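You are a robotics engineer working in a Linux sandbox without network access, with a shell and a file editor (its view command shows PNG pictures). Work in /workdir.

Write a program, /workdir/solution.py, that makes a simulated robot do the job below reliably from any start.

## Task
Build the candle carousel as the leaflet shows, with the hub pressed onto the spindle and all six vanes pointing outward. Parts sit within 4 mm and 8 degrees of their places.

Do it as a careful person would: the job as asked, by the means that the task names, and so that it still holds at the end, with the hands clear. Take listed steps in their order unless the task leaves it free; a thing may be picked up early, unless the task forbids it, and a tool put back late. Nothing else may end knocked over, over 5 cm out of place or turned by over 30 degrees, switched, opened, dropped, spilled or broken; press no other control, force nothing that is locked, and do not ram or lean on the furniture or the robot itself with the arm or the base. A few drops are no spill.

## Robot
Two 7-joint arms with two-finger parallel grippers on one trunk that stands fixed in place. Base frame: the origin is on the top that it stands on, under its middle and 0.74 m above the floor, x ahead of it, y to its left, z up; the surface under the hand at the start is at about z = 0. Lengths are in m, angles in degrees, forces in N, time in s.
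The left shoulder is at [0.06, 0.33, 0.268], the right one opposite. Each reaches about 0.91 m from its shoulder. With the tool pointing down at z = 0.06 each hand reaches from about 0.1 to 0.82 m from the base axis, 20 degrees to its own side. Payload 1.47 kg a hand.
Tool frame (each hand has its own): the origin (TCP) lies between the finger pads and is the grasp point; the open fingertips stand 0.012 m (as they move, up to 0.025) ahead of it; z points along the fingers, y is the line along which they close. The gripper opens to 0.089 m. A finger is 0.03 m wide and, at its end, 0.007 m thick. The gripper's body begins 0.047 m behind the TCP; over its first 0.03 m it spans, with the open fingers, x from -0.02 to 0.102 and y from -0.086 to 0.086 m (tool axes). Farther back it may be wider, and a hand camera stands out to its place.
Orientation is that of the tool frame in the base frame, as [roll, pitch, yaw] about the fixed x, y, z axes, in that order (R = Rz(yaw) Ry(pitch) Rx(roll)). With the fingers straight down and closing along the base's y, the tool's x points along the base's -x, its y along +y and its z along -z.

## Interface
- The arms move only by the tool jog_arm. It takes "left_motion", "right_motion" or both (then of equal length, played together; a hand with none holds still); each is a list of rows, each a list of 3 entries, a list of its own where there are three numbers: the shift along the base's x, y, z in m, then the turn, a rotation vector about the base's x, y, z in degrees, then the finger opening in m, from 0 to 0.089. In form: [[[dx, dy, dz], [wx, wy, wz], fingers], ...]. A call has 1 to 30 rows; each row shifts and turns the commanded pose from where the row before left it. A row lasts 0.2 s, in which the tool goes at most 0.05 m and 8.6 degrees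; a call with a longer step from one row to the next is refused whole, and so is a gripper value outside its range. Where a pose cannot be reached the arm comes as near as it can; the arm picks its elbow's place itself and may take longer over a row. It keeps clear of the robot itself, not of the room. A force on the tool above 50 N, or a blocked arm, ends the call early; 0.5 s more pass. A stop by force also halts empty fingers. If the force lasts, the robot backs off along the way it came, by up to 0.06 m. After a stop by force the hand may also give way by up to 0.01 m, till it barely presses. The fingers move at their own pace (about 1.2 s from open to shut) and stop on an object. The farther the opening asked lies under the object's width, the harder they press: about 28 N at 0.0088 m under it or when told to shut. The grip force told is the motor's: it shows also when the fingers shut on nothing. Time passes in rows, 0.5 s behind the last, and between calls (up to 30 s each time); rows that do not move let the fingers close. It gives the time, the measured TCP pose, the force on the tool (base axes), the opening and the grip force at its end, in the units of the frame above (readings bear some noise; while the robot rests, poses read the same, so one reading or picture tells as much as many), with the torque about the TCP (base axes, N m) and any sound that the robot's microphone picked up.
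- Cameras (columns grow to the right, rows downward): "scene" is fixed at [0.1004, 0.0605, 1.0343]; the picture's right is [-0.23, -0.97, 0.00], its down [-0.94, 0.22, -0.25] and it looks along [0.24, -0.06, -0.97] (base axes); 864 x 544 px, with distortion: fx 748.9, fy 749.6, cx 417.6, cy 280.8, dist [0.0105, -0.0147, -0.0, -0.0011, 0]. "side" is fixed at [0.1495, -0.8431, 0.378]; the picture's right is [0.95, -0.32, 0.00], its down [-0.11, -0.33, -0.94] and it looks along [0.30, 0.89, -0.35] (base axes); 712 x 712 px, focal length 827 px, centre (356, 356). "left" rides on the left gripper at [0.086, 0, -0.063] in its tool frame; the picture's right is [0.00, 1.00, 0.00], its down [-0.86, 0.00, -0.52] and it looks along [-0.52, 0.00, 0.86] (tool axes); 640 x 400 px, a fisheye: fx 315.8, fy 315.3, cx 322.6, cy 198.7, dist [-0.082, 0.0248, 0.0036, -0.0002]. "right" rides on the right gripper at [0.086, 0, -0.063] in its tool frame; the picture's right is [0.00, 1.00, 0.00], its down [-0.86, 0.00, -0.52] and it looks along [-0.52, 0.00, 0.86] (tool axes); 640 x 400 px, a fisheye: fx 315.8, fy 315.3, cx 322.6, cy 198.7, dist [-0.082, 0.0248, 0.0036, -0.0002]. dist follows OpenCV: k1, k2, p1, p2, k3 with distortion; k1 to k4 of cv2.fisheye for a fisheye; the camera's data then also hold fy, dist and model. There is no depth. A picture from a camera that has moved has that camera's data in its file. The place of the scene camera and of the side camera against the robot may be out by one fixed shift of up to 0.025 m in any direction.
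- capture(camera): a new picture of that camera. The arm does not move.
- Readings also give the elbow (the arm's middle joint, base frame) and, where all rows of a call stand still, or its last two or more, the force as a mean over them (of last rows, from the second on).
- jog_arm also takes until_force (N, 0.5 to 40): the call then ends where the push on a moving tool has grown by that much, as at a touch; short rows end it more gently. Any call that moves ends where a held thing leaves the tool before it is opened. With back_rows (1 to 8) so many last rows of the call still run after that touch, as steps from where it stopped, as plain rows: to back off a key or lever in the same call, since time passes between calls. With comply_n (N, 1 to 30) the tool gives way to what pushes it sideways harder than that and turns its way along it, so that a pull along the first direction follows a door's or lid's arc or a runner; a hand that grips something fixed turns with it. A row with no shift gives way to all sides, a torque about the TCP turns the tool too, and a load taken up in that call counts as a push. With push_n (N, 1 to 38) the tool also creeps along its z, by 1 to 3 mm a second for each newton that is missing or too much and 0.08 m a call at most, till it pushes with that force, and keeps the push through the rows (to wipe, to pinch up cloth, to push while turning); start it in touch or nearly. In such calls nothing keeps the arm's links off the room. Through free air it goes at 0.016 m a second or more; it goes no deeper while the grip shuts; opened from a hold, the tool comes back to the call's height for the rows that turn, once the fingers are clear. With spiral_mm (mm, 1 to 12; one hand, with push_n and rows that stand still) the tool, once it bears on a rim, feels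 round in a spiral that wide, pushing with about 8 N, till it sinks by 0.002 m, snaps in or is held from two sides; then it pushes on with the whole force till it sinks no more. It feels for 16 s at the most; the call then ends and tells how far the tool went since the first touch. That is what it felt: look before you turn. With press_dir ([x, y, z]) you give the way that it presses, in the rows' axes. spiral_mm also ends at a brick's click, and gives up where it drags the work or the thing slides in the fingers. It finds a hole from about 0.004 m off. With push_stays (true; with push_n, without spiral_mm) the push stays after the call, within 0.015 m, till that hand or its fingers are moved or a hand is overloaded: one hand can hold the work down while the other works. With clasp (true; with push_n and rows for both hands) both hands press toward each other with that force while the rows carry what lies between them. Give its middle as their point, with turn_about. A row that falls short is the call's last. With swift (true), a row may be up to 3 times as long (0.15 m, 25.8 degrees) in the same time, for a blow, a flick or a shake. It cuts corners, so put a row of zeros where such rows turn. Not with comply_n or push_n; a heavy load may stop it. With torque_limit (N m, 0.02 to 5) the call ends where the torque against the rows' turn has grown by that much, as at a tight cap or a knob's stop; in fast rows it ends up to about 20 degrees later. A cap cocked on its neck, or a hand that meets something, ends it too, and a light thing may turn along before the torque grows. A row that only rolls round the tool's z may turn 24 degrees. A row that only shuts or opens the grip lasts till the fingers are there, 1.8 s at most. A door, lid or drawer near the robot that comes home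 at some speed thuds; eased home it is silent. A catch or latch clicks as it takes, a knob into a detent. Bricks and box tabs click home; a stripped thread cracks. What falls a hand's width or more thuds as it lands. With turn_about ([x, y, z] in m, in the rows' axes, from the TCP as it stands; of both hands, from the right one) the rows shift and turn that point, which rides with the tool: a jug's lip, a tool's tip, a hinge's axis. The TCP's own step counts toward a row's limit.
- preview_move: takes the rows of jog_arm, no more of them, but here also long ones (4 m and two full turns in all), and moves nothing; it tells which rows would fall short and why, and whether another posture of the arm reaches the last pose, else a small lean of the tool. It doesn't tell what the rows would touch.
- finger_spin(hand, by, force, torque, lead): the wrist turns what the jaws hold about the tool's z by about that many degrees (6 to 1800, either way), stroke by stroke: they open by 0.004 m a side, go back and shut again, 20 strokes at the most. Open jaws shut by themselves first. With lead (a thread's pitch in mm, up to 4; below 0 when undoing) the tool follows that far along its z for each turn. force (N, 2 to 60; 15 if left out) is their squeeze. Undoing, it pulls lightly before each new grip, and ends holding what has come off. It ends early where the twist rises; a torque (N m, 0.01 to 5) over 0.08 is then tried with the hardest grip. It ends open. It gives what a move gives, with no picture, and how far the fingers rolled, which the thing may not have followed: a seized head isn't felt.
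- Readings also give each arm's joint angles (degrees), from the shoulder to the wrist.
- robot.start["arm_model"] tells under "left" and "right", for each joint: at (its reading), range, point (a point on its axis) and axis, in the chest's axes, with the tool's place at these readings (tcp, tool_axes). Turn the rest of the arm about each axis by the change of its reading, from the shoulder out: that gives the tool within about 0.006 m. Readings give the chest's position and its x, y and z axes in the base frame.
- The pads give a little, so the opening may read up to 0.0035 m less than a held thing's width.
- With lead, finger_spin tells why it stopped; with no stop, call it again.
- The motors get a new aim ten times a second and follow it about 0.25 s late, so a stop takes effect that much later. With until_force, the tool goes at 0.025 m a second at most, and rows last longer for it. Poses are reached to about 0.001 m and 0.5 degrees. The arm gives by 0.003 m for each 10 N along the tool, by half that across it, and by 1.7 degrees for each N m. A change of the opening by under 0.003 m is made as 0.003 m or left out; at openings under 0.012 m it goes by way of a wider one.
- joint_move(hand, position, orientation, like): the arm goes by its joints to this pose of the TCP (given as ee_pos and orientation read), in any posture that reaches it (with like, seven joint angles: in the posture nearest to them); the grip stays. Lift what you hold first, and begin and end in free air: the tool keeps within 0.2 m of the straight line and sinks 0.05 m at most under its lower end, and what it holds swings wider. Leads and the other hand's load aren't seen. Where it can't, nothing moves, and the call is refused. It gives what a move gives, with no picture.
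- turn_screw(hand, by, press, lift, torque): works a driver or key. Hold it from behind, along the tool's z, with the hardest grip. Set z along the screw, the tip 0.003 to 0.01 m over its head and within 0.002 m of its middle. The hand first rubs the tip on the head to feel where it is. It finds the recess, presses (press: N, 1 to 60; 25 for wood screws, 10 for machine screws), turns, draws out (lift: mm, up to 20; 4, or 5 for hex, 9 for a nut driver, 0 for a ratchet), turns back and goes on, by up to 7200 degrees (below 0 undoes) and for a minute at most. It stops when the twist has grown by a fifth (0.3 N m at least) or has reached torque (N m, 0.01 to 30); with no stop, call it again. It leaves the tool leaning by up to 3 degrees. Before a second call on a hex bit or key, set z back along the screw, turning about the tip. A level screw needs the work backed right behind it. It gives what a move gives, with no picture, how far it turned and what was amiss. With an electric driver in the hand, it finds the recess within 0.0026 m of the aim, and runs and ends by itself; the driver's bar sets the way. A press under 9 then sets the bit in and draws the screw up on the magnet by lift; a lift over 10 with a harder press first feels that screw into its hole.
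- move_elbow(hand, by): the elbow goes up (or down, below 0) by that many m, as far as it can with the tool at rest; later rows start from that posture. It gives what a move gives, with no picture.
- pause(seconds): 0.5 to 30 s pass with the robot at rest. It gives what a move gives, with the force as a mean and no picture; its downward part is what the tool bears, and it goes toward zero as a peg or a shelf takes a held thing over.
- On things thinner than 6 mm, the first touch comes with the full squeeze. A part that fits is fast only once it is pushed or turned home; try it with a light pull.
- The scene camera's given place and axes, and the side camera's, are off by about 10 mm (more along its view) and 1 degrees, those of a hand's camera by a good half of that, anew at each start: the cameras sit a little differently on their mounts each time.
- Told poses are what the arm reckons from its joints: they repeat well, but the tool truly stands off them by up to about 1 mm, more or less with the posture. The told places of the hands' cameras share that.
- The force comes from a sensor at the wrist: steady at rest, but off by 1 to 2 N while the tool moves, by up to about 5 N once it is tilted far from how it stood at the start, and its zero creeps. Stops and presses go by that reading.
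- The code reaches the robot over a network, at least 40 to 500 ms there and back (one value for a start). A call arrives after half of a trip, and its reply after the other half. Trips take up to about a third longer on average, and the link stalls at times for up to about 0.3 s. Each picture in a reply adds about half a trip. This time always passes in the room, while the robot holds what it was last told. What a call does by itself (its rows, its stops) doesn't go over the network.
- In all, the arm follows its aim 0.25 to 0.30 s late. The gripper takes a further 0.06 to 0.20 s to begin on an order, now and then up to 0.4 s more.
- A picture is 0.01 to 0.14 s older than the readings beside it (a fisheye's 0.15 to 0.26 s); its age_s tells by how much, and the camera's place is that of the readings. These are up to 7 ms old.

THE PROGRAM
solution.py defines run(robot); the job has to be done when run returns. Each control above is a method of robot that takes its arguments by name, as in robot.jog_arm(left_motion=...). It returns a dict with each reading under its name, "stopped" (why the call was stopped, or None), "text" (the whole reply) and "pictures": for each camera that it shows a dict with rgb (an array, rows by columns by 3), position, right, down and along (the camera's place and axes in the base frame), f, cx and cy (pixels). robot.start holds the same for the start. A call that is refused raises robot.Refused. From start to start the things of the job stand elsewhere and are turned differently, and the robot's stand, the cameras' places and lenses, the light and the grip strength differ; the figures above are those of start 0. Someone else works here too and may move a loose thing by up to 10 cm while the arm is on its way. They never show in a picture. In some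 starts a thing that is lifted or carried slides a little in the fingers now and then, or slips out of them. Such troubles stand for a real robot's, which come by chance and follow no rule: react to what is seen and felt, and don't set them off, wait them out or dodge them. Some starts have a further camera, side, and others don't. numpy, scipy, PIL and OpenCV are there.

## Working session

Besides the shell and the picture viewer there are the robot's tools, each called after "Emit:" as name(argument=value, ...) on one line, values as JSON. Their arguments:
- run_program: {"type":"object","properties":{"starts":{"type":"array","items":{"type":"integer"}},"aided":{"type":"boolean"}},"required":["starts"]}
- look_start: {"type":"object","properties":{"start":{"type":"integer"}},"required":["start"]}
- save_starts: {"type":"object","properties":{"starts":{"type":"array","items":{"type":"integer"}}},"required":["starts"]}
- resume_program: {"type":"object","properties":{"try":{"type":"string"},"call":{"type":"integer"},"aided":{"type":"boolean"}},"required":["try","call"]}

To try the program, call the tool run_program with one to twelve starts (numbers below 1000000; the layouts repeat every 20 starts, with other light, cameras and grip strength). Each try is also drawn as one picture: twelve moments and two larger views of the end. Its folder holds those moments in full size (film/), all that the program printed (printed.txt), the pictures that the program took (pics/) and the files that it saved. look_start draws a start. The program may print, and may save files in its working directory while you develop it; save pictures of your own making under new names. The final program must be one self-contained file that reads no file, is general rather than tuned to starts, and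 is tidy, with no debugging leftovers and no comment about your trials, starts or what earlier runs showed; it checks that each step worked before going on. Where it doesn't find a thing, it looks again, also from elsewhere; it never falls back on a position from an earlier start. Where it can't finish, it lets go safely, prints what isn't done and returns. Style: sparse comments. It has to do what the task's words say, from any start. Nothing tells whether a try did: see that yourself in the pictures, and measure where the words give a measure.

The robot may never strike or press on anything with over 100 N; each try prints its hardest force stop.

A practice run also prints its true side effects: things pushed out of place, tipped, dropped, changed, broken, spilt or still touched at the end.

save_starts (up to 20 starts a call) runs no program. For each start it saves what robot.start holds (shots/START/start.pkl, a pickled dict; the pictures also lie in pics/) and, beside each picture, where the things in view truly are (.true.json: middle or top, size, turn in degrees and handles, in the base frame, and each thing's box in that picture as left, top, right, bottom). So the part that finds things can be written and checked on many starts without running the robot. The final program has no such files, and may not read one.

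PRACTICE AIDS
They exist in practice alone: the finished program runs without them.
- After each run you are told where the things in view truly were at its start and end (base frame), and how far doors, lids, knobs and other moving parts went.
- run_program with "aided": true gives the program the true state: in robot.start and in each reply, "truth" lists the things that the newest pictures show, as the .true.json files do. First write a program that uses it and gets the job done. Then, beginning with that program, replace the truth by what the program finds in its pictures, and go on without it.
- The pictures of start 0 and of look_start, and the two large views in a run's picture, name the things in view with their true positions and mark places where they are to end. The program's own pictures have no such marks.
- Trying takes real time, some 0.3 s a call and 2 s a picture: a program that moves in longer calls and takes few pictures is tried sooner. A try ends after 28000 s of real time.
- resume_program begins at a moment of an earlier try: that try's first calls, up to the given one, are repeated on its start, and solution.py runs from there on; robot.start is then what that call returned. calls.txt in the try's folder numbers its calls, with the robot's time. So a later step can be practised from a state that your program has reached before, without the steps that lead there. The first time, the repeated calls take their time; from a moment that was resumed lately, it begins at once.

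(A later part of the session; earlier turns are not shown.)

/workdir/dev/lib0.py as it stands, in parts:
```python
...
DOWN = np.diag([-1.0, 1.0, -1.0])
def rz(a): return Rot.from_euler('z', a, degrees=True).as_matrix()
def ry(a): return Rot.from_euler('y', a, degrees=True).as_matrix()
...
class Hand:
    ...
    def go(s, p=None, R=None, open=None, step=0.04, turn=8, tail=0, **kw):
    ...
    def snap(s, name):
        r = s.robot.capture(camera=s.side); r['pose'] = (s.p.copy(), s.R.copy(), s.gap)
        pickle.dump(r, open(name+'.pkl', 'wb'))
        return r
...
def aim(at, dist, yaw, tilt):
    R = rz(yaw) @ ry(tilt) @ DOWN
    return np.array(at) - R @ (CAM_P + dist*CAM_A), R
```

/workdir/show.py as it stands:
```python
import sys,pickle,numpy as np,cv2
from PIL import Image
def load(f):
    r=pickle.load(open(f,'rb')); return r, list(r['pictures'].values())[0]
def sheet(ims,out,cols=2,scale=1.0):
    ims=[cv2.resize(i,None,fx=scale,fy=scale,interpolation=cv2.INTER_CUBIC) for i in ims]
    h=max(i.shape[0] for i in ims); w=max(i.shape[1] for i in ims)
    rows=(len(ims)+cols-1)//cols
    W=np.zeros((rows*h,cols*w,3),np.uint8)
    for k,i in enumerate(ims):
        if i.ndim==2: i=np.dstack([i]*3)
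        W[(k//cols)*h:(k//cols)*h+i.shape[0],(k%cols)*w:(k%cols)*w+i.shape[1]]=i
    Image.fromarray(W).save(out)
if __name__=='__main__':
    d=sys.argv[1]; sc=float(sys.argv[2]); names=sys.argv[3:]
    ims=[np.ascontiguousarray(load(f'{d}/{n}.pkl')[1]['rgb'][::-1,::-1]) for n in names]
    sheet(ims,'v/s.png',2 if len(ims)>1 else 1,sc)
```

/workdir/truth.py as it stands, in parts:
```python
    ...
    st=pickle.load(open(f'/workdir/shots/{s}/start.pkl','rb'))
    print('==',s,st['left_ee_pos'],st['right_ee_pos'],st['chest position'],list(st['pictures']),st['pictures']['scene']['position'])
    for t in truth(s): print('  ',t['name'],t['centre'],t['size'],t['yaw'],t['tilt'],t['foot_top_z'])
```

View /workdir/v/s.png

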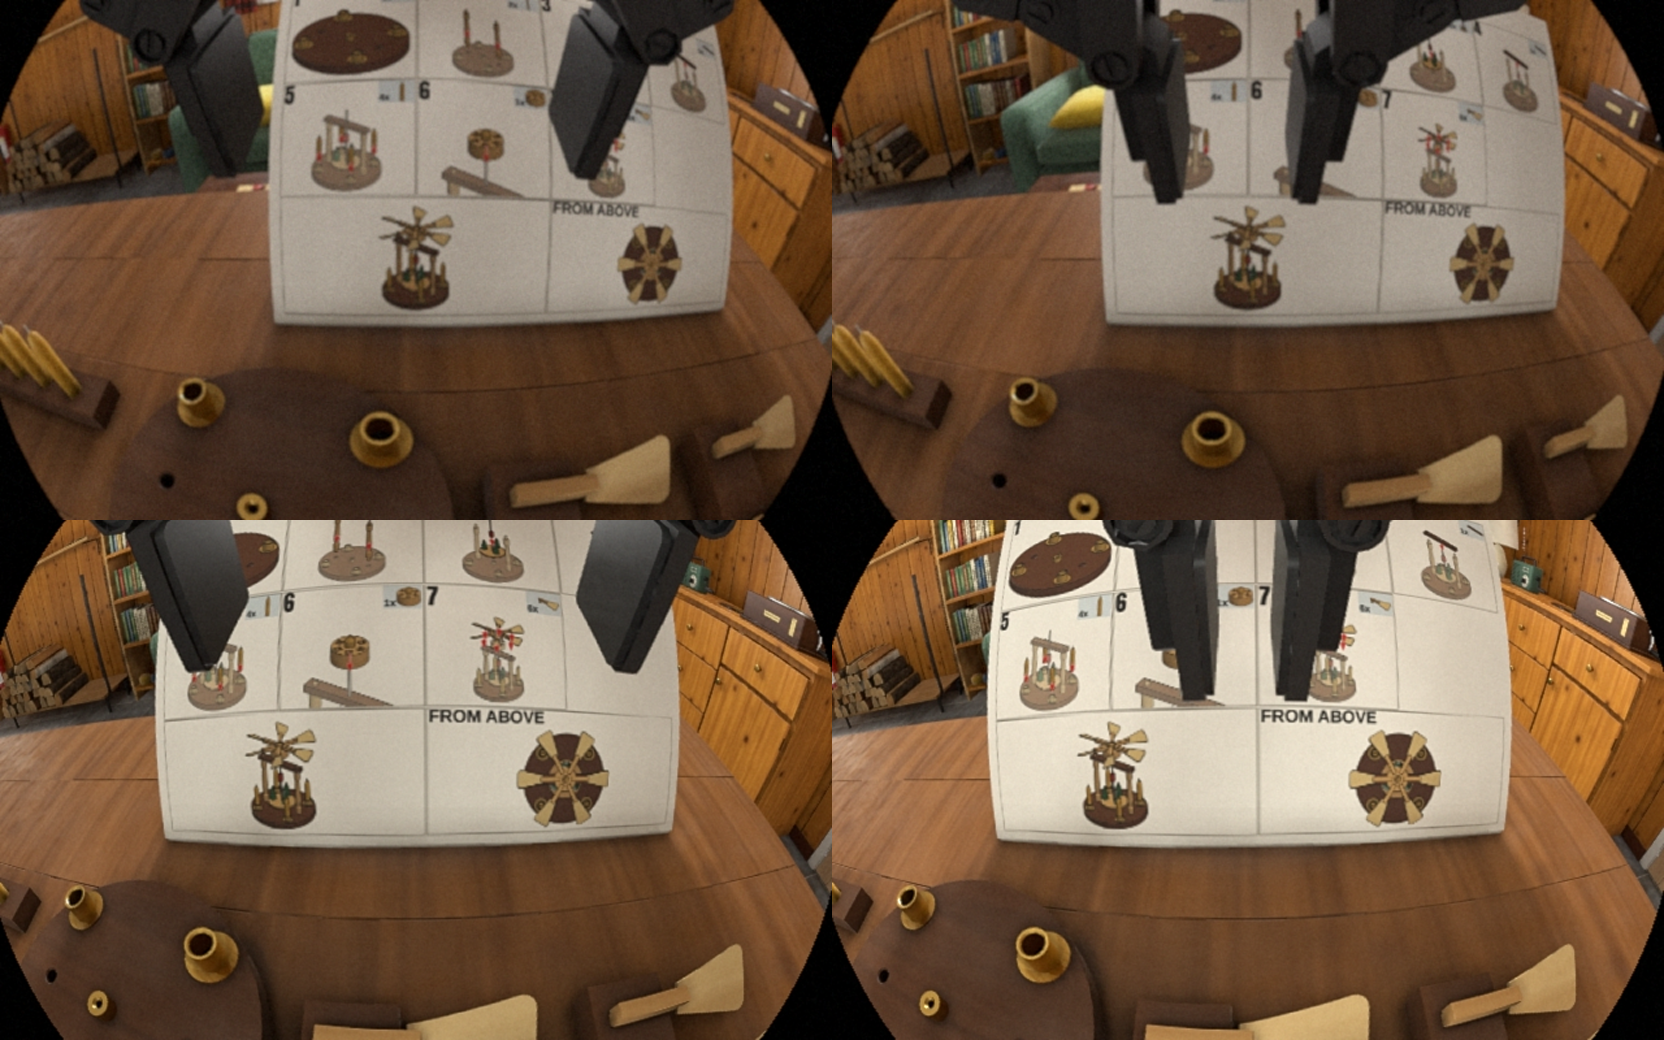

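```bash
cd /workdir; cat > dev/core.py <<'E'
import cv2
import numpy as np
from scipy.spatial.transform import Rotation

MM = 0.001
X, Y, Z = np.eye(3)


# ---------------------------------------------------------------- geometry

def frame(at=(0, 0, 0), axes=None):
    T = np.eye(4)
    T[:3, 3] = at
    if axes is not None:
        T[:3, :3] = axes
    return T


def turn(vector):
    """Rotation matrix of a rotation vector in degrees."""
    return cv2.Rodrigues(np.radians(np.asarray(vector, float)))[0]


def turn_of(axes):
    return Rotation.from_matrix(axes).as_rotvec(degrees=True)


def inverse(T):
    return frame(-T[:3, :3].T @ T[:3, 3], T[:3, :3].T)


def apply(T, points):
    return np.asarray(points) @ T[:3, :3].T + T[:3, 3]


def nudge(x):
    """Frame of a shift x[:3] in mm and a turn x[3:6] in degrees."""
    return frame(np.asarray(x[:3]) * MM, turn(x[3:6]))


def unit(v):
    return v / np.maximum(np.linalg.norm(v, axis=-1, keepdims=True), 1e-12)


def wrap(angle, period=360.0):
    return (angle + period / 2) % period - period / 2


def heading(v):
    return float(np.degrees(np.arctan2(v[1], v[0])))


def level(angle):
    return np.array([np.cos(np.radians(angle)), np.sin(np.radians(angle)), 0.0])


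# ---------------------------------------------------------------- shapes (in mm)
# An outline is an array of rows: point, tangent, outward direction, tone.
# Tone is 1 where the inside is brighter, -1 where it is darker, 0 where either may be.

def outline(points, tangents, outward, tone):
    parts = np.broadcast_arrays(points * MM, tangents, outward)
    return np.column_stack([*parts, np.full(len(points), tone)])


def ring(radius, z, tone, at=(0, 0), count=24):
    a = np.arange(count) * 2 * np.pi / count
    out = np.column_stack([np.cos(a), np.sin(a), 0 * a])
    return outline(out * radius + [*at, z], np.cross(Z, out), out, tone)


def line(a, b, outward, tone, count=6):
    a, b = np.array(a, float), np.array(b, float)
    share = (np.arange(count)[:, None] + 0.5) / count
    return outline(a + share * (b - a), unit(b - a), np.array(outward, float), tone)


def flanks(eye, low, high, tone, at=(0, 0), count=6):
    """Both silhouette lines of an upright cone between two (z, radius) sections."""
    (z0, r0), (z1, r1) = low, high
    e = eye / MM - [*at, 0]
    half = np.arccos(np.clip((r0 + (r1 - r0) * (e[2] - z0) / (z1 - z0)) / np.hypot(e[0], e[1]), -1, 1))
    sides = [level(heading(e) + s * np.degrees(half)) for s in (-1, 1)]
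    return np.vstack([line(o * r0 + [*at, z0], o * r1 + [*at, z1], o, tone, count) for o in sides])


# A solid is convex: rows of a normal and an offset, with normal . p + offset <= 0 inside.

def block(low, high):
    return np.column_stack([np.vstack([np.eye(3), -np.eye(3)]), np.r_[np.negative(high), low] * MM])


def post(low, high, at=(0, 0)):
    (z0, r0), (z1, r1) = low, high
    a = np.arange(14) * 2 * np.pi / 14
    slope = (r1 - r0) / (z1 - z0)
    n = np.column_stack([np.cos(a), np.sin(a), np.full(14, -slope)])
    sides = np.column_stack([n, -(n @ [*at, z0] + 0.974 * r0) * MM])
    return np.vstack([sides, [0, 0, 1, -z1 * MM], [0, 0, -1, z0 * MM]])


def placed(solids, T):
    back = inverse(T)
    return [s @ back for s in solids]


def hidden(eye, points, solids):
    """Which points lie behind one of the solids, seen from the eye."""
    out = np.zeros(len(points), bool)
    for s in solids:
        start = s[:, :3] @ eye + s[:, 3] + 0.3 * MM
        rate = (points - eye) @ s[:, :3].T
        cross = -start / np.where(np.abs(rate) < 1e-9, 1e-9, rate)
        enter = np.where(rate <= -1e-9, cross, 0).max(axis=1)
        leave = np.where(rate > -1e-9, cross, 1).min(axis=1)
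        out |= enter < np.minimum(leave, 1)
    return out


# ---------------------------------------------------------------- pictures

class Shot:
    """A hand camera's picture with its lens and the pose that the robot told."""

    def __init__(self, picture):
        self.rgb = cv2.GaussianBlur(picture['rgb'].astype(np.float32), (0, 0), 0.6)
        self.focal = np.array([picture['f'], picture.get('fy', picture['f'])])
        self.centre = np.array([picture['cx'], picture['cy']])
        self.dist = np.asarray(picture['dist'], float)
        axes = np.column_stack([picture['right'], picture['down'], picture['along']])
        self.told = frame(picture['position'], Rotation.from_matrix(axes).as_matrix())

    def project(self, points):
        """Pixels of points given in the camera's frame."""
        across = np.maximum(np.hypot(points[..., 0], points[..., 1]), 1e-9)
        a = np.arctan2(across, points[..., 2])
        b, k = a * a, self.dist
        scale = a * (1 + b * (k[0] + b * (k[1] + b * (k[2] + b * k[3])))) / across
        return points[..., :2] * scale[..., None] * self.focal + self.centre

    def covers(self, pixels, margin=4):
        height, width = self.rgb.shape[:2]
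        u, v = pixels[..., 0], pixels[..., 1]
        return ((u > margin) & (u < width - 1 - margin) & (v > margin) & (v < height - 1 - margin)
                & (np.linalg.norm(pixels - self.centre, axis=-1) < 0.485 * width - margin))

    def sample(self, pixels, image=None):
        pixels = pixels.astype(np.float32)
        return cv2.remap(self.rgb if image is None else image, pixels[..., 0], pixels[..., 1],
                         cv2.INTER_LINEAR, borderMode=cv2.BORDER_REPLICATE)

    def trace(self, rows, T):
        """Pixels and outward normals of an outline whose frame is T in the camera's frame."""
        at = self.project(apply(T, rows[:, :3]))
        along = unit(self.project(apply(T, rows[:, :3] + 1e-4 * rows[:, 3:6])) - at)
        out = self.project(apply(T, rows[:, :3] + 1e-4 * rows[:, 6:9])) - at
        normal = along[:, ::-1] * [1, -1]
        return at, normal * np.where(np.sum(normal * out, axis=1) < 0, -1, 1)[:, None]

    def edges(self, at, normal, tone, reach):
        """Offset and contrast of the best edge within reach along each normal."""
        steps = np.arange(-reach - 1.5, reach + 1.6, 0.5)
        path = at[:, None] + steps[:, None] * normal[:, None]
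        aside = (normal[:, ::-1] * [1, -1])[:, None]
        colour = sum(self.sample(path + k * aside) for k in (-1.3, 0, 1.3)) / 3
        fall = colour[:, :-4] - colour[:, 4:]
        slope = np.where(tone[:, None] == 0, np.linalg.norm(fall, axis=2), tone[:, None] * (fall @ [0.67, 0.62, 0.4]))
        before, middle, after = slope[:, :-2], slope[:, 1:-1], slope[:, 2:]
        steps = steps[3:-3]
        peaks = np.where((middle >= before) & (middle > after) & (middle > 0), middle, 0)
        best = np.argmax(peaks * np.exp(-0.7 * (steps / reach) ** 2), axis=1)
        i = np.arange(len(at)), best
        bend = np.minimum(before[i] - 2 * middle[i] + after[i], -1e-6)
        offset = steps[best] + np.clip(0.25 * (before[i] - after[i]) / bend, -0.5, 0.5)
        return offset, peaks[i] / (colour[:, 3:-3][i].sum(axis=1) / 3 + 25)


class Fit:
    """Least-squares match of outlines to pictures.

    Each view is (shot, place, shape, blockers): place(x) is the shape's frame in the camera's frame,
    shape(eye, x) its outline, blockers(x) the solids that may hide it, in its own frame.
    """

    def __init__(self, views, spread, start=None, reaches=(6, 4, 2.5, 2), noise=0.6):
        self.views, spread = views, np.asarray(spread, float)
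        self.x = np.zeros(len(spread)) if start is None else np.array(start, float)
        free = np.flatnonzero(spread)
        prior = np.diag(spread[free] ** -2.0)
        self.error = spread.copy()
        for reach in reaches:
            self.marks = [self.measure(view, reach) for view in views]
            trust = np.concatenate([m[3] for m in self.marks])
            miss = self.misses(self.x)
            slopes = np.column_stack([(self.misses(self.x + 0.01 * e) - miss) / 0.01 for e in np.eye(len(spread))[free]])
            step = np.zeros(len(free))
            for width in np.array([1.0, 0.6, 0.4, 0.3, 0.25, 0.25]) * reach:
                weight = trust / (1 + ((miss + slopes @ step) / width) ** 2) ** 2 / noise ** 2
                normal = slopes.T @ (slopes * weight[:, None]) + prior
                step = -np.linalg.solve(normal, slopes.T @ (weight * miss) + prior @ self.x[free])
            self.x[free] += step
            self.error[free] = np.sqrt(np.diag(np.linalg.inv(normal)))
        self.miss = self.misses(self.x)
        self.good = (np.abs(self.miss) < 0.9) & (trust > 0.3)
        self.count = int(self.good.sum())
        self.score = self.count / max(len(self.good), 1)

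    def measure(self, view, reach):
        shot, place, shape, blockers = view
        T = place(self.x)
        eye = inverse(T)[:3, 3]
        rows = shape(eye, self.x)
        at, normal = shot.trace(rows, T)
        seen = np.flatnonzero(shot.covers(at) & ~hidden(eye, rows[:, :3], blockers(self.x)))
        if not len(seen):
            return seen, at[seen], normal[seen], np.zeros(0)
        offset, contrast = shot.edges(at[seen], normal[seen], rows[seen, 9], reach)
        trust = np.clip((contrast - 0.04) / 0.16, 0, 1)
        return seen, at[seen] + offset[:, None] * normal[seen], normal[seen], trust

    def misses(self, x):
        out = []
        for (shot, place, shape, _), (seen, found, normal, _) in zip(self.views, self.marks):
            T = place(x)
            points = shape(inverse(T)[:3, 3], x)[seen, :3]
            out.append(np.sum((shot.project(apply(T, points)) - found) * normal, axis=1))
        return np.concatenate(out)
E
cat > dev/dv.py <<'E'
import sys; sys.path.insert(0,'/workdir'); sys.path.insert(0,'/workdir/dev')
from core import *
import pickle
from show import sheet
np.set_printoptions(precision=3,suppress=True,linewidth=200)
def shot(f):
    r=pickle.load(open(f,'rb')); p=list(r['pictures'].values())[0]
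    s=Shot(p); s.raw=p['rgb']; s.tool=frame(r['pose'][0],r['pose'][1]); s.gap=r['pose'][2]; s.truth=r.get('truth'); return s
def draw(fit,k,scale=2,crop=None,flip=True):
    s,place,shape,bl=fit.views[k]; seen,found,normal,trust=fit.marks[k]
    im=cv2.resize(np.clip(s.rgb*1.3,0,255).astype(np.uint8),None,fx=scale,fy=scale,interpolation=cv2.INTER_CUBIC)
    T=place(fit.x); at=s.project(apply(T,shape(inverse(T)[:3,3],fit.x)[seen,:3]))
    for a,f,n,t in zip(at,found,normal,trust):
        good=abs((a-f)@n)<0.9 and t>0.3
        cv2.circle(im,tuple(np.round(((a+0.5)*scale-0.5)*16).astype(int)),16,(0,255,0) if good else (255,0,255),-1,cv2.LINE_AA,4)
    if crop=='auto' and len(at):
        lo=np.maximum(at.min(0)-12,0); hi=at.max(0)+12; crop=(*lo,*hi)
    if crop is not None and not isinstance(crop,str):
        c=[int(v*scale) for v in crop]; im=im[c[1]:c[3],c[0]:c[2]]
    return np.ascontiguousarray(im[::-1,::-1]) if flip else im
E
cat > dev/geo1.py <<'E'
from dv import *
names='R h panr panz cupR cupin cuptop cupr bearR bearz bore holeR holer'.split()
g0=np.array([102,20,16,21.5,10,7.5,40,80,9,32,4,5,62.])
def base(eye,g):
    R,h,panr,panz,cupR,cupin,cuptop,cupr,bearR,bearz,bore,holeR,holer=g
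    o=[ring(R,h,0,count=90),ring(bearR,bearz,1),ring(holeR,h,-1,(holer,0),16),ring(holeR,h,-1,(-holer,0),16)]
    for a in (45,135,225,315):
        c=level(a)[:2]*cupr
        o+=[ring(panr,panz,1,c,28),ring(cupin,cuptop,-1,c,20),ring(cupR,cuptop,1,c,20)]
    return np.vstack(o)
def solids(g):
    R,h,panr,panz,cupR,cupin,cuptop,cupr,bearR,bearz,bore,holeR,holer=g
    return [post((h,cupR+0.5),(cuptop,cupR+0.5),level(a)[:2]*cupr) for a in (45,135,225,315)]
def fingers(gap):
    return [block((-19,s*gap/MM/2-(3 if s>0 else 16),-70),(19,s*gap/MM/2+(16 if s>0 else 3),17)) for s in (-1,1)]
B=frame([0.386,-0.025,0],turn([0,0,-96]))
if __name__=='__main__':
  for side in ('left','right'):
    S=[shot(f'runs/004_start0/{side}_b{k}.pkl') for k in range(12)]
    def mk(s,free=False):
        return (s,lambda x:inverse(s.told@nudge(x[:6]))@B@nudge(x[6:12]),lambda e,x:base(e,g0+x[12:]),lambda x:solids(g0+x[12:])+placed(fingers(s.gap),inverse(B)@s.tool))
    V=[mk(s) for s in S]
    best=None
    for dz in (-12,-6,0,6,12):
        st=np.zeros(25); st[2]=dz
        f=Fit(V,[8]*3+[.5]*3+[2,2,0,0,0,1]+[0]*13,st,reaches=(16,12,8,5))
        print(dz,f.score,f.x[:12])
        if best is None or f.score>best.score: best=f
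    sp=[20]*3+[2]*3+[2,2,0,0,0,1]+[3]*13
    f=Fit(V,sp,best.x,reaches=(8,6,5,4,3,2,2))
    print(side,f.score,f.x[:12],np.sqrt(np.mean(f.miss[f.good]**2)));print(dict(zip(names,(g0+f.x[12:]).round(2).tolist())))
    sheet([draw(f,k,1.5) for k in (1,3)],f'v/{side}.png')
    np.save(f'dev/{side}0.npy',f.x)
E
cd /workdir; time python3 dev/geo1.py
```

```text
-12 0.4405123751628311 [-1.373  1.388  3.263  0.057 -0.162 -0.455 -0.385 -0.762  0.     0.     0.    -0.133]
-6 0.4405123751628311 [-1.358  1.371  3.271  0.053 -0.166 -0.445 -0.384 -0.763  0.     0.     0.    -0.144]
0 0.44094659140251846 [-1.355  1.378  3.271  0.054 -0.167 -0.447 -0.385 -0.761  0.     0.     0.    -0.143]
6 0.44094659140251846 [-1.354  1.374  3.272  0.053 -0.168 -0.45  -0.384 -0.762  0.     0.     0.    -0.139]
12 0.4397655741263295 [-1.372  1.383  3.271  0.056 -0.163 -0.457 -0.385 -0.76   0.     0.     0.    -0.131]
left 0.7960017196904557 [-1.022  0.738 -1.229 -0.192 -0.29  -0.341 -0.317 -0.758  0.     0.     0.    -0.263] 0.4002022191184249
{'R': 101.71, 'h': 22.36, 'panr': 17.09, 'panz': 26.05, 'cupR': 10.15, 'cupin': 6.9, 'cuptop': 40.58, 'cupr': 81.88, 'bearR': 8.15, 'bearz': 32.96, 'bore': 4.0, 'holeR': 5.01, 'holer': 61.9}
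-12 0.41111829347123463 [ 1.726 -1.754 21.342  0.042 -0.457  0.057  0.305 -0.917  0.     0.     0.    -0.562]
-6 0.4541935483870968 [ 1.039 -1.163 22.636  0.084 -0.329  0.056  0.173 -0.934  0.     0.     0.    -0.471]
0 0.45548387096774196 [ 1.039 -1.166 22.645  0.083 -0.33   0.056  0.173 -0.933  0.     0.     0.    -0.471]
6 0.4546236559139785 [ 1.04  -1.164 22.65   0.083 -0.33   0.052  0.173 -0.934  0.     0.     0.    -0.466]
12 0.4559139784946237 [ 1.04  -1.167 22.65   0.083 -0.33   0.056  0.173 -0.933  0.     0.     0.    -0.471]
right 0.8610227031614682 [ 1.162 -2.148 19.658 -0.143 -0.342  0.034  0.3   -0.914  0.     0.     0.    -0.422] 0.36863925103959977
{'R': 102.0, 'h': 21.13, 'panr': 17.06, 'panz': 24.77, 'cupR': 10.05, 'cupin': 7.14, 'cuptop': 39.27, 'cupr': 82.02, 'bearR': 8.07, 'bearz': 31.69, 'bore': 4.0, 'holeR': 5.16, 'holer': 61.91}
real	0m8.589s
user	0m9.993s
sys	0m0.163s
```

View /workdir/v/right.png

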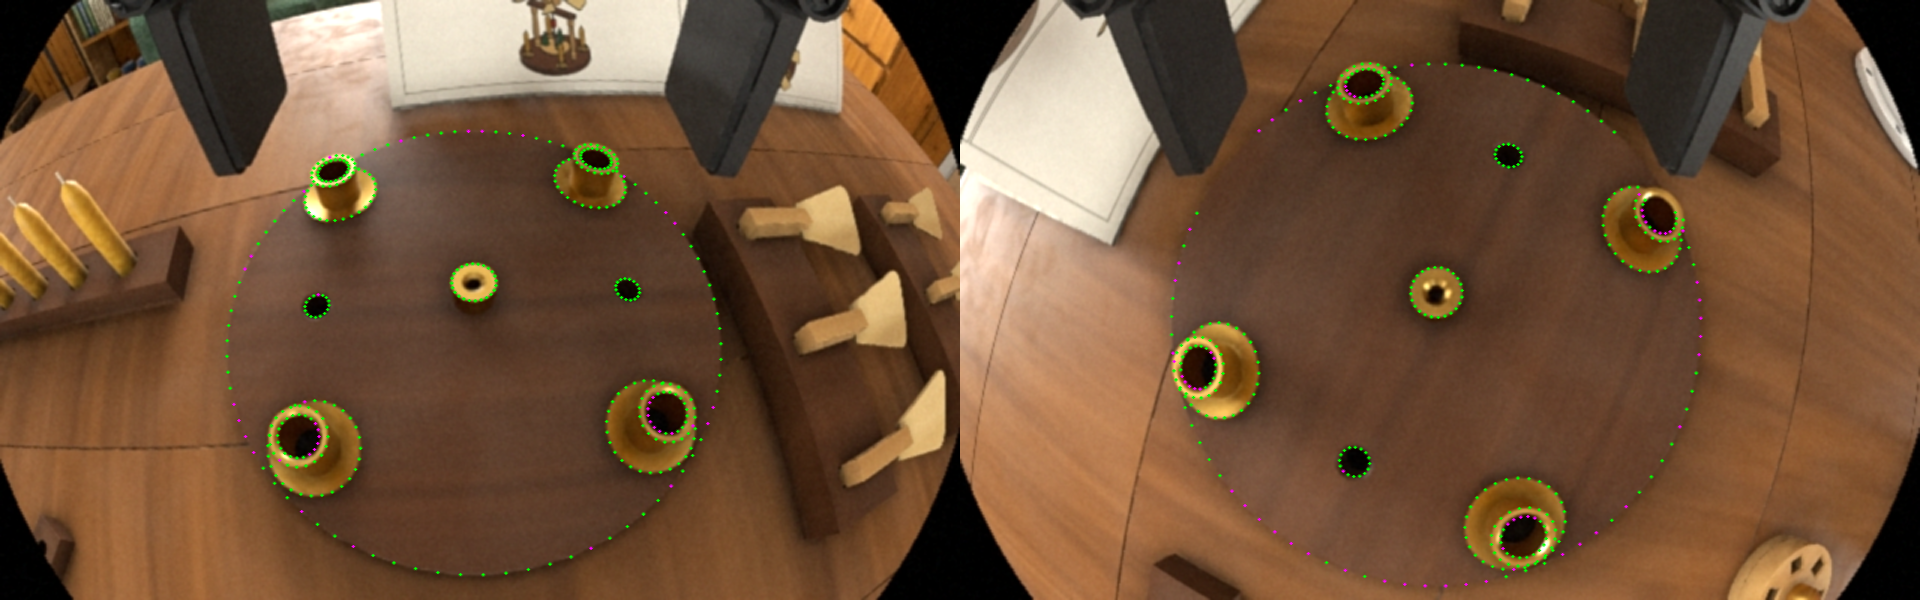

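```bash
cd /workdir; cat > dev/geo2.py <<'E'
from geo1 import *
import geo1
g=np.array([102,22,17.05,25.6,10.1,7.05,40.1,82,8.1,32.5,4,5.1,62.])
a=0.5434
MOUNT=frame([0.0863,0,-0.0631],np.column_stack([Y,[-np.cos(a),0,-np.sin(a)],[-np.sin(a),0,np.cos(a)]]))
if __name__=='__main__':
 for side in ('left','right'):
  S=[shot(f'runs/004_start0/{side}_b{k}.pkl') for k in range(12)]
  x0=np.load(f'dev/{side}0.npy')[:12]
  for mode in ('cam','tool'):
    cam=(lambda s:s.told) if mode=='cam' else (lambda s:s.tool@MOUNT)
    def mk(s):
        return (s,lambda x:inverse(cam(s)@nudge(x[:6]))@B@nudge(x[6:12]),lambda e,x:base(e,g),lambda x:solids(g)+placed(fingers(s.gap),inverse(B)@s.tool))
    f=Fit([mk(s) for s in S],[30]*3+[2]*3+[2,2,2,.2,.2,1],x0,reaches=(5,4,3,2,2))
    print(side,mode,round(f.score,3),f.x,np.sqrt(np.mean(f.miss[f.good]**2)).round(3))
    np.save(f'dev/{side}0_{mode}.npy',f.x)
    D=[]
    for s in S:
        C=cam(s)@nudge(f.x[:6]); Bf=B@nudge(f.x[6:])
        h=Fit([(s,lambda x:inverse(C)@Bf@nudge(x),lambda e,x:base(e,g),lambda x:solids(g)+placed(fingers(s.gap),inverse(B)@s.tool))],[3]*3+[1]*3,reaches=(3,2,2))
        D.append(np.r_[h.x,h.score,np.sqrt(np.mean(h.miss[h.good]**2))])
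    D=np.array(D); print(' rms',np.sqrt((D**2).mean(0)),'max',np.abs(D).max(0))
E
time python3 dev/geo2.py; python3 - <<'E'
import sys; sys.path.insert(0,'dev')
from dv import *
ims=[]
for n,c in (('right_g89',(40,270,260,400)),('right_g30',(190,240,410,400)),('left_g60',(120,230,340,400))):
    s=shot(f'runs/004_start0/{n}.pkl'); im=s.raw[c[1]:c[3],c[0]:c[2]]
    ims.append((255*(im/255.)**0.5).astype(np.uint8)[::-1,::-1])
sheet(ims,'v/s.png',3,2.8)
E
```

```text
left cam 0.797 [-1.116  0.79  -1.588 -0.173 -0.265 -0.307 -0.31  -0.819  0.406 -0.153 -0.041 -0.285] 0.41
 rms [0.383 0.207 0.24  0.103 0.148 0.046 0.854 0.372] max [0.968 0.541 0.553 0.223 0.32  0.104 0.894 0.431]
left tool 0.779 [-1.161  1.039 -1.801 -0.183 -0.297 -0.159 -0.887 -0.826  0.475 -0.193  0.029 -0.339] 0.438
 rms [0.414 0.285 0.224 0.121 0.176 0.067 0.854 0.373] max [0.8   0.794 0.509 0.236 0.343 0.131 0.894 0.434]
right cam 0.856 [ 1.1   -2.225 19.658 -0.166 -0.325 -0.057  0.342 -0.922 -0.822 -0.019 -0.125 -0.33 ] 0.364
 rms [0.118 0.131 0.14  0.056 0.035 0.029 0.866 0.335] max [0.272 0.233 0.279 0.09  0.086 0.053 0.895 0.405]
right tool 0.849 [ 0.734 -2.257 19.645 -0.229 -0.279 -0.099 -0.292 -0.357 -0.427 -0.037 -0.063 -0.163] 0.358
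 rms [0.111 0.121 0.161 0.082 0.049 0.041 0.866 0.335] max [0.191 0.234 0.344 0.147 0.114 0.076 0.895 0.405]
real	0m3.271s
user	0m3.407s
sys	0m0.068s
```

View /workdir/v/s.png

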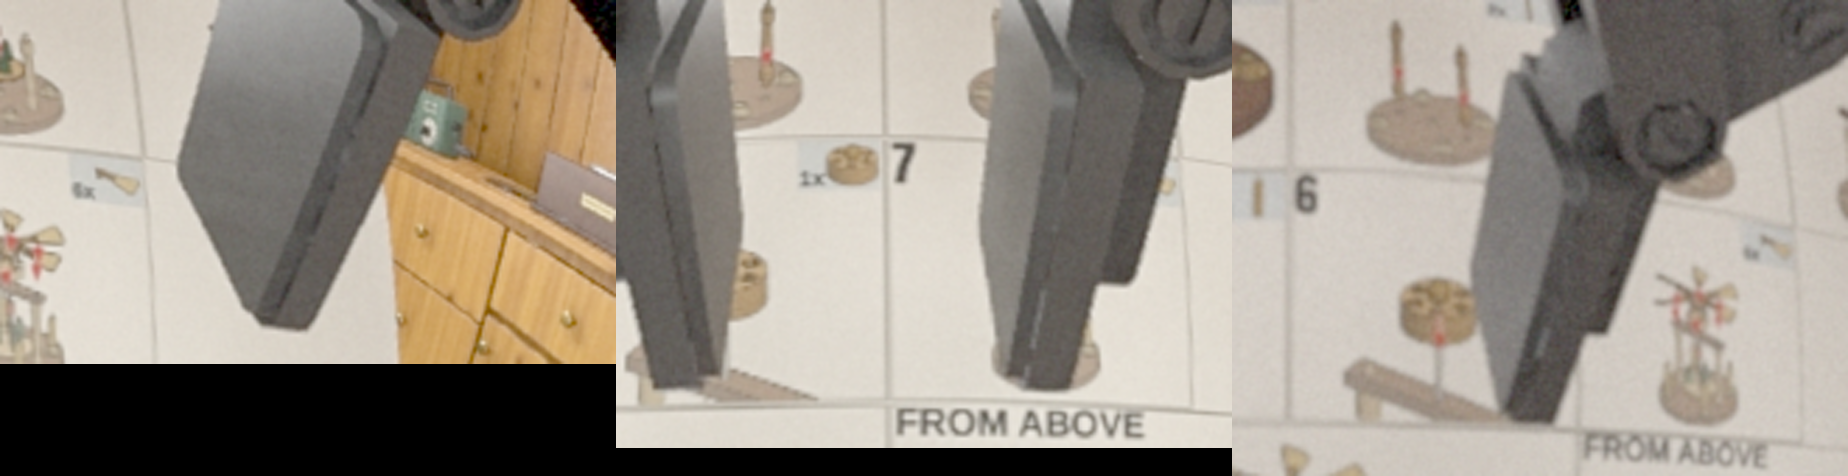

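```bash
cd /workdir; cat > dev/geo3.py <<'E'
from geo2 import *
def fing(gap,g):
    w,tip,t,dy,w2,tip2,dx,sy=g
    o=[]
    for s in (-1,1):
        y=s*(gap/MM/2+dy)+sy
        o+=[line((-w+dx,y,tip-24),(-w+dx,y,tip-3),(0,-s,0),-1,10),line((-w+3+dx,y,tip),(w-3+dx,y,tip),(0,-s,1),-1,8),
            line((w2+dx,y+s*3,tip2),(w2+dx,y+s*(t-1),tip2),(0,0,1),-1,4),line((w2+dx,y+s*t,tip2-9),(w2+dx,y+s*t,tip2-1),(0,s,0),-1,5)]
    return np.vstack(o)
for side in ('left','right'):
    x=np.load(f'dev/{side}0_cam.npy'); ims=[]
    for gp,tip in ((89,11),(60,19),(30,23),(14,24)):
        s=shot(f'runs/004_start0/{side}_g{gp}.pkl')
        C=inverse(MOUNT@nudge(x[:6]))
        g0=np.array([15,tip,7,0,15,tip,0,0])
        f=Fit([(s,lambda x:C,lambda e,x:fing(s.gap,g0+x),lambda x:[])],[2,3,1,1,0.01,3,0.01,1],reaches=(12,8,5,3,2,2))
        print(side,gp,s.gap,f.score,(g0+f.x).round(2),f.error.round(2)); ims.append(draw(f,0,2,(100,230,540,400)))
    sheet(ims,'v/s.png',2)
E
python3 dev/geo3.py
```

```text
left 89 0.0888 0.8703703703703703 [14.95  9.9   7.19  0.43 15.    9.5  -0.    0.47] [1.21 0.9  0.53 0.53 0.01 0.13 0.01 0.05]
left 60 0.0601 1.0 [15.   18.83  7.1   0.26 15.   18.22  0.    0.5 ] [1.37 1.14 0.41 0.41 0.01 0.14 0.01 0.04]
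left 30 0.03 0.9814814814814815 [15.05 22.69  7.01  0.22 15.   22.17 -0.    0.48] [1.57 1.4  0.25 0.24 0.01 0.14 0.01 0.04]
left 14 0.0141 0.9629629629629629 [15.48 22.98  6.9   0.17 15.   22.38 -0.    0.44] [1.67 1.61 0.15 0.13 0.01 0.14 0.01 0.04]
right 89 0.0888 0.8703703703703703 [15.14 10.96  7.43  0.42 15.   10.56  0.    0.38] [1.15 0.7  0.56 0.55 0.01 0.09 0.01 0.04]
right 60 0.0601 1.0 [15.13 19.85  7.22  0.2  15.   19.39  0.    0.35] [1.39 0.97 0.45 0.45 0.01 0.1  0.01 0.04]
right 30 0.03 0.9814814814814815 [14.99 23.71  7.2   0.14 15.   23.33  0.    0.32] [1.63 1.24 0.27 0.27 0.01 0.11 0.01 0.03]
right 14 0.0141 1.0 [15.11 23.83  7.05  0.04 15.   23.43 -0.    0.32] [1.74 1.4  0.15 0.14 0.01 0.1  0.01 0.03]
```

View /workdir/v/s.png

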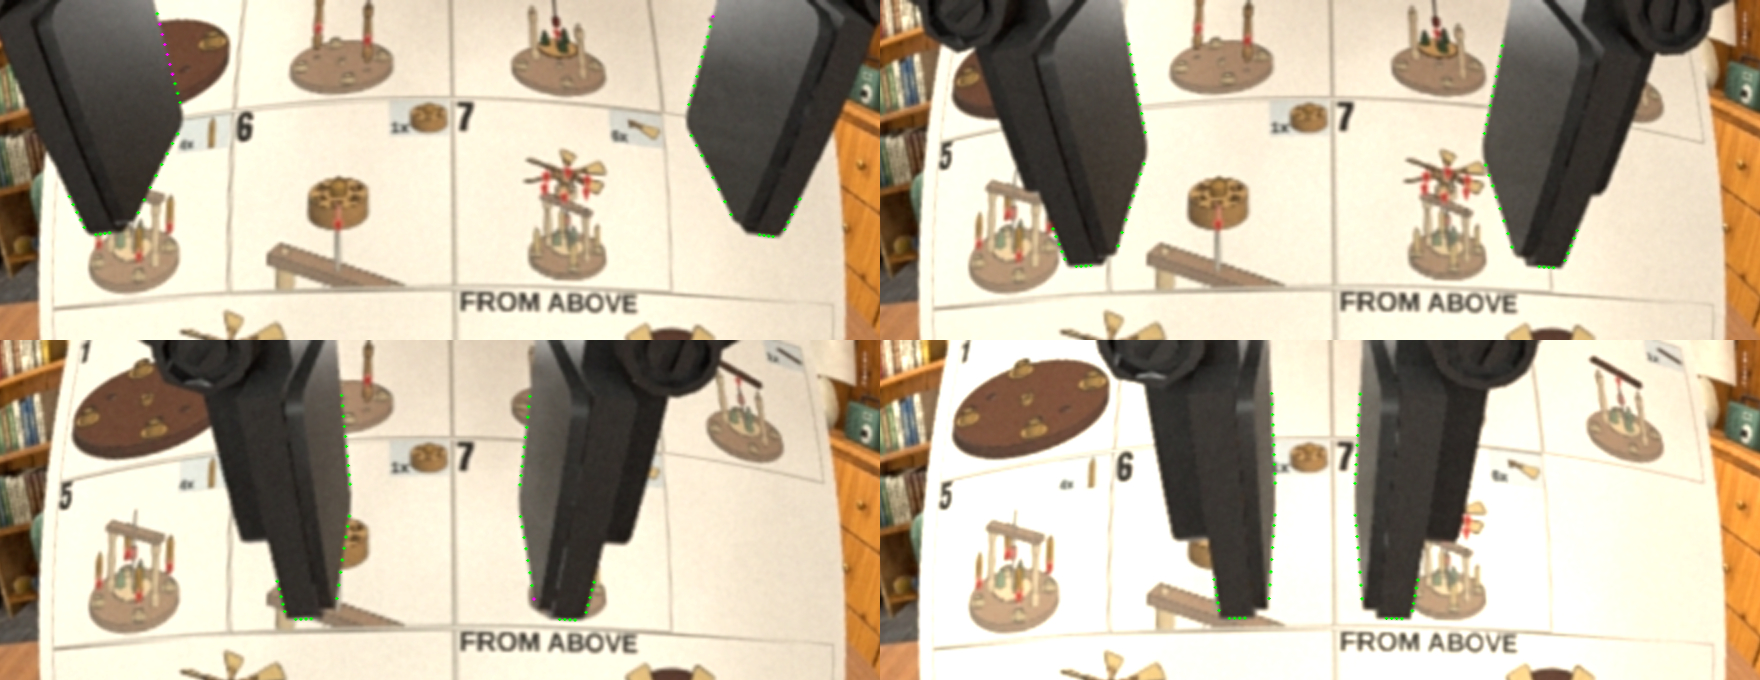

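```bash
cd /workdir; cat >> dev/dv.py <<'E'
def rays(s,uv):
    d=(np.asarray(uv,float)-s.centre)/s.focal; rd=np.linalg.norm(d,axis=-1); a=rd.copy(); k=s.dist
    for _ in range(20):
        b=a*a; a=rd/(1+b*(k[0]+b*(k[1]+b*(k[2]+b*k[3]))))
    return np.concatenate([d/rd[...,None]*np.sin(a)[...,None],np.cos(a)[...,None]],-1)
def tri(obs):
    A=np.zeros((3,3)); b=np.zeros(3)
    for s,uv in obs:
        d=s.T[:3,:3]@rays(s,uv); M=np.eye(3)-np.outer(d,d); A+=M; b+=M@s.T[:3,3]
    return np.linalg.solve(A,b)
def shot0(f,side):
    s=shot(f); s.T=s.told@nudge(np.load(f'/workdir/dev/{side}0_cam.npy')[:6]+({'left':1,'right':-2}[side]*0.4*np.array([0,-.517,.856,0,0,0]))); return s
def ortho(s,T,size,res=0.2):
    """view of plane z=0 of frame T; size=(x0,x1,y0,y1) mm"""
    xs=np.arange(size[0],size[1],res); ys=np.arange(size[3],size[2],-res)
    P=np.stack(np.broadcast_arrays(xs[None],ys[:,None],0.),-1)*MM
    uv=s.project(apply(inverse(s.T)@T,P))
    im=np.clip(255*(np.clip(cv2.remap(s.raw.astype(np.float32),uv[...,0].astype(np.float32),uv[...,1].astype(np.float32),cv2.INTER_CUBIC),0,255)/255)**0.75,0,255).astype(np.uint8)
    for v in range(int(np.ceil(size[0]/10))*10,int(size[1]),10):
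        u=int((v-size[0])/res); im[:8,u]=im[-8:,u]=(0,255,255); cv2.putText(im,str(v),(u+2,20),0,0.4,(0,255,255))
    for v in range(int(np.ceil(size[2]/10))*10+10,int(size[3]),10):
        u=int((size[3]-v)/res); im[u,:8]=im[u,-8:]=(0,255,255); im[u,::6]=(0,255,255); cv2.putText(im,str(v),(10,u-2),0,0.4,(0,255,255))
    return im
E
cat > dev/geo4.py <<'E'
from dv import *
v3,v4,v5,v2=[shot0(f'runs/003_start0/vane{k}.pkl','right') for k in (3,4,5,2)]
def px(u,v,ox,oy): return np.array([639-((u-ox+.5)/1.4-.5),399-((v-oy+.5)/1.4-.5)])
a=lambda u,v:(v3,px(u,v,896,0)); b=lambda u,v:(v4,px(u,v,0,560)); c=lambda u,v:(v5,px(u,v,896,560)); d=lambda u,v:(v2,px(u,v,0,0))
for n,o in dict(root_near=[a(1203,189),b(426,683),c(1368,876)],root_far=[a(1207,163),b(457,683),c(1323,877)],end_near=[a(1390,190),b(431,808),c(1354,732)],end_far=[a(1388,166),b(467,806),c(1321,732)],
   bl_far=[a(1366,158),b(484,787),d(479,393)],bl_near=[a(1365,224),b(414,803),d(476,483)],tip_far=[a(1550,142),b(553,1022),d(722,330)],tip_near=[a(1565,276),b(383,1030),d(712,498)],rootlow=[a(1205,214),c(1368,894)],blockcorner=[a(1172,273),c(1438,893)]).items(): print(n,tri(o)*1e3)
E
python3 dev/geo4.py
```

```text
root_near [ 268.237 -156.185   38.275]
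root_far [ 278.04  -155.986   38.242]
end_near [ 267.97  -203.192   36.352]
end_far [ 277.055 -203.373   36.448]
bl_far [ 281.137 -197.416   35.63 ]
bl_near [ 263.368 -196.837   29.363]
tip_far [ 291.195 -256.961   36.788]
tip_near [ 253.021 -255.251   21.291]
rootlow [ 267.604 -155.318   29.504]
blockcorner [ 249.569 -152.007   31.315]
```

```bash
cd /workdir; cat dev/lib0.py > solution.py; cat >> solution.py <<'E'
def run(robot):
    L, R = Hand(robot,'left'), Hand(robot,'right')
    D = np.array([0.46,-0.03,0.17])
    p, Q = aim(D, 0.19, 20, -50)
    R.go(p, Q, tail=2)
    def show(name, at, yaw, pre, grip, lift, poses, back=True):
        at = np.array(at); Q = rz(yaw)@DOWN
        L.go([at[0],at[1],0.3], Q, open=pre); L.go(at+[0,0,0.05]); L.snap(name+'_pre')
        L.go(at, step=0.015); L.go(open=grip); print(L.r['left_grasp_force']); L.snap(name+'_grip')
        L.go(at+[0,0,0.04], step=0.01); L.go([at[0],at[1],lift], tail=2); L.snap(name+'_held')
        for k,(p,Q2) in enumerate(poses):
            L.go([p[0],p[1],max(p[2],L.cp[2])], Q2); L.go(p, Q2, tail=2); R.snap(f'{name}_{k}'); L.snap(f'{name}_own{k}')
        L.go([L.cp[0],L.cp[1],max(lift,L.cp[2])]); L.go([at[0],at[1],lift], Q); L.go(at+[0,0,0.04]); L.go(at+[0,0,0.0005], step=0.005, until_force=8); L.go(open=pre); L.go([at[0],at[1],0.3])
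    show('taper',[0.44,0.154,0.065],90,0.04,0,0.2,[(D+[0,0,0.04],rz(110)@DOWN)])
    show('pillar',[0.44,0.335,0.165],90,0.04,0,0.3,[(D+[0,0,0.14],rz(110)@DOWN),(D+[0,0,0.04],rz(20)@DOWN)])
    show('spindle',[0.295,0.35,0.2],90,0.04,0,0.33,[(D+[0,0,0.18],rz(110)@DOWN),(D+[0,0,0.06],rz(110)@DOWN)])
    show('hub',[0.177,0.053,0.025],90,0.08,0,0.2,[(D+[0,0,0.01],rz(20)@DOWN),(D+[0,0,0.02],rz(20)@ry(45)@DOWN)])
    R.go([0.3,-0.4,0.35], DOWN)
    show('vane',[0.273,-0.18,0.054],90,0.03,0,0.2,[])
    L.go([0.273,-0.18,0.1]); L.go([0.273,-0.18,0.054],step=0.015); L.go(open=0); L.go([0.273,-0.18,0.1],step=0.01); L.go([0.273,-0.1,0.25]); L.go(D+[0,0,0.03], rz(110)@DOWN)
    R.go(p, Q, tail=2); R.snap('vane_0')
    L.go(R=rz(20)@DOWN, tail=2); R.snap('vane_1')
    L.go(R=rz(20)@ry(45)@DOWN, tail=2); R.snap('vane_2')
E
```

```text
(no output)
```

Emit:
run_program(starts=[0])

```text
start 0: the program ran to its end; ended at 195 s after 117 calls; force stops 2, the hardest at 63 N; side effects: spin vane is still touched; picture: runs/005_start0/film.png
truly, at the start (base frame, m): carousel base middle [0.386, -0.025, 0.02], turned -96.0 degrees; pillar middle [0.44, 0.385, 0.094], turned -90.0 degrees; pillar middle [0.44, 0.335, 0.094], turned -90.0 degrees; beeswax taper middle [0.44, 0.28, 0.044], turned -90.0 degrees; beeswax taper middle [0.44, 0.238, 0.044], turned -90.0 degrees; beeswax taper middle [0.44, 0.196, 0.044], turned -90.0 degrees; beeswax taper middle [0.44, 0.154, 0.044], turned -90.0 degrees; tree spindle middle [0.295, 0.35, 0.114], turned -90.0 degrees; top bridge middle [0.236, 0.236, 0.006], turned -31.0 degrees; vane middle [0.273, -0.206, 0.026], turned -90.0 degrees; vane middle [0.335, -0.206, 0.026], turned -90.0 degrees; vane middle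 [0.397, -0.206, 0.026], turned -90.0 degrees; vane middle [0.273, -0.348, 0.026], turned -90.0 degrees; vane middle [0.335, -0.348, 0.026], turned -90.0 degrees; vane middle [0.397, -0.348, 0.026], turned -90.0 degrees; vane hub middle [0.177, 0.053, 0.021], turned -120.0 degrees
truly, at the end (base frame, m): carousel base middle [0.386, -0.025, 0.02], turned -96.0 degrees; pillar middle [0.44, 0.385, 0.094], turned -90.0 degrees; pillar middle [0.44, 0.336, 0.094], turned -90.0 degrees; beeswax taper middle [0.44, 0.28, 0.044], turned -90.0 degrees; beeswax taper middle [0.44, 0.238, 0.044], turned -90.0 degrees; beeswax taper middle [0.44, 0.196, 0.044], turned -90.0 degrees; beeswax taper middle [0.441, 0.154, 0.044], turned -90.0 degrees; tree spindle middle [0.295, 0.35, 0.114], turned -90.0 degrees; top bridge middle [0.236, 0.236, 0.006], turned -31.0 degrees; vane middle [0.418, -0.045, 0.198], turned -160.0 degrees; vane middle [0.335, -0.206, 0.026], turned -90.0 degrees; vane middle [0.397, -0.206, 0.026], turned -90.0 degrees; vane middle [0.273, -0.348, 0.026], turned -90.0 degrees; vane middle [0.335, -0.348, 0.026], turned -90.0 degrees; vane middle [0.397, -0.348, 0.026], turned -90.0 degrees; vane hub middle [0.172, 0.049, 0.021], turned -121.0 degrees
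 71.6, -43.1] []
left t=164.0 cmd [ 0.273 -0.18   0.2  ] err mm [-4.9 -3.8  0.5] deg [ 1.2 -0.4 -0.4] F [-0.2 -0.1 -0.2] gap 0.0101 [-59.9, -34.3, 114.4, 96.6, 31.7, 71.6, -43.1] []
left t=165.5 cmd [ 0.273 -0.18   0.094] err mm [-4.3 -4.1  0.9] deg [ 1.1 -0.4 -0.3] F [-0.1  0.  -0.2] gap 0.0101 [-64.1, -41.4, 122.5, 103.3, 39.4, 59.2, -47.4] []
STOP stopped in row 7 (left hand): the force on the tool changed by as much as was asked; the commanded pose now lies on the row's line, as far along as the tool got
left t=167.8 cmd [ 0.273  -0.18    0.0545] err mm [-4.6 -3.8 18.4] deg [ 1.2 -0.4 -0.3] F [-0.1 -0.3  0.5] gap 0.0101 [-65.0, -43.3, 124.2, 103.9, 41.4, 57.1, -48.5] []
left t=169.3 cmd [ 0.2684 -0.1838  0.0729] err mm [-0.2 -0.2 -0.1] deg [0. 0. 0.] F [-0.2 -0.4 -0.3] gap 0.03 [-65.0, -43.4, 124.2, 103.9, 41.4, 57.2, -48.5] []
left t=171.5 cmd [ 0.273 -0.18   0.3  ] err mm [-0.6  0.2  0.2] deg [-0.   0.  -0.1] F [-0.3 -0.4 -0.2] gap 0.03 [-61.4, -30.8, 110.5, 84.0, 27.7, 85.5, -40.9] []
left t=173.5 cmd [ 0.273 -0.18   0.1  ] err mm [ 0.1 -0.4 -0.6] deg [ 0.1 -0.   0. ] F [-0.1 -0.1 -0.1] gap 0.03 [-63.6, -41.4, 121.1, 103.5, 39.7, 60.1, -48.2] []
left t=175.3 cmd [ 0.273 -0.18   0.054] err mm [-0.1 -0.5 -0.5] deg [0. 0. 0.] F [-0.2 -0.3 -0.1] gap 0.03 [-65.8, -45.5, 125.0, 104.5, 43.9, 55.6, -50.5] []
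left t=177.1 cmd [ 0.273 -0.18   0.054] err mm [-0.3 -0.4 -0.4] deg [0. 0. 0.] F [-0.2 -0.4  0.4] gap 0.0101 [-65.8, -45.4, 125.0, 104.6, 44.0, 55.5, -50.5] []
left t=179.0 cmd [ 0.273 -0.18   0.1  ] err mm [-0.4 -1.  -0.7] deg [-0.   0.  -0.1] F [-0.2 -0.5 -0.1] gap 0.0101 [-64.1, -40.8, 122.0, 103.5, 38.8, 59.6, -47.7] []
left t=180.9 cmd [ 0.273 -0.1    0.25 ] err mm [-0.6 -0.3 -0.1] deg [-0.   0.  -0.1] F [ 0.  -0.5 -0.3] gap 0.0101 [-36.1, -18.2, 92.3, 110.4, 18.3, 70.7, -40.7] []
left t=183.0 cmd [ 0.46 -0.03  0.2 ] err mm [ 0.  -0.4 -0.5] deg [-0.38  0.18 -0.3 ] F [-0.3 -0.2 -0.2] gap 0.0101 [-80.9, -31.6, 110.6, 102.1, 32.1, 69.0, -50.1] []
right t=186.4 cmd [ 0.3811 -0.0587  0.2248] err mm [ 45.8595 -46.6975  -2.5442] deg [ 2.76  2.52 -9.02] F [ 0.8 -4.8  2.1] gap 0.0876 [23.6, -24.8, 3.3, 156.1, -82.3, 8.6, -83.8] []
left t=190.8 cmd [ 0.46 -0.03  0.2 ] err mm [5.5 0.9 6.5] deg [-0.77  2.06  1.2 ] F [11.5 -2.4  6.6] gap 0.0101 [-94.3, -23.4, 127.3, 100.1, 21.9, 68.0, -132.4] []
left t=193.9 cmd [ 0.46 -0.03  0.2 ] err mm [-0.8 -0.3 -2.6] deg [ 0.27 -0.33 -0.24] F [-2.   2.1 -7.8] gap 0.0101 [-129.8, -44.9, 142.5, 69.8, 50.9, 111.4, -145.4] []
```

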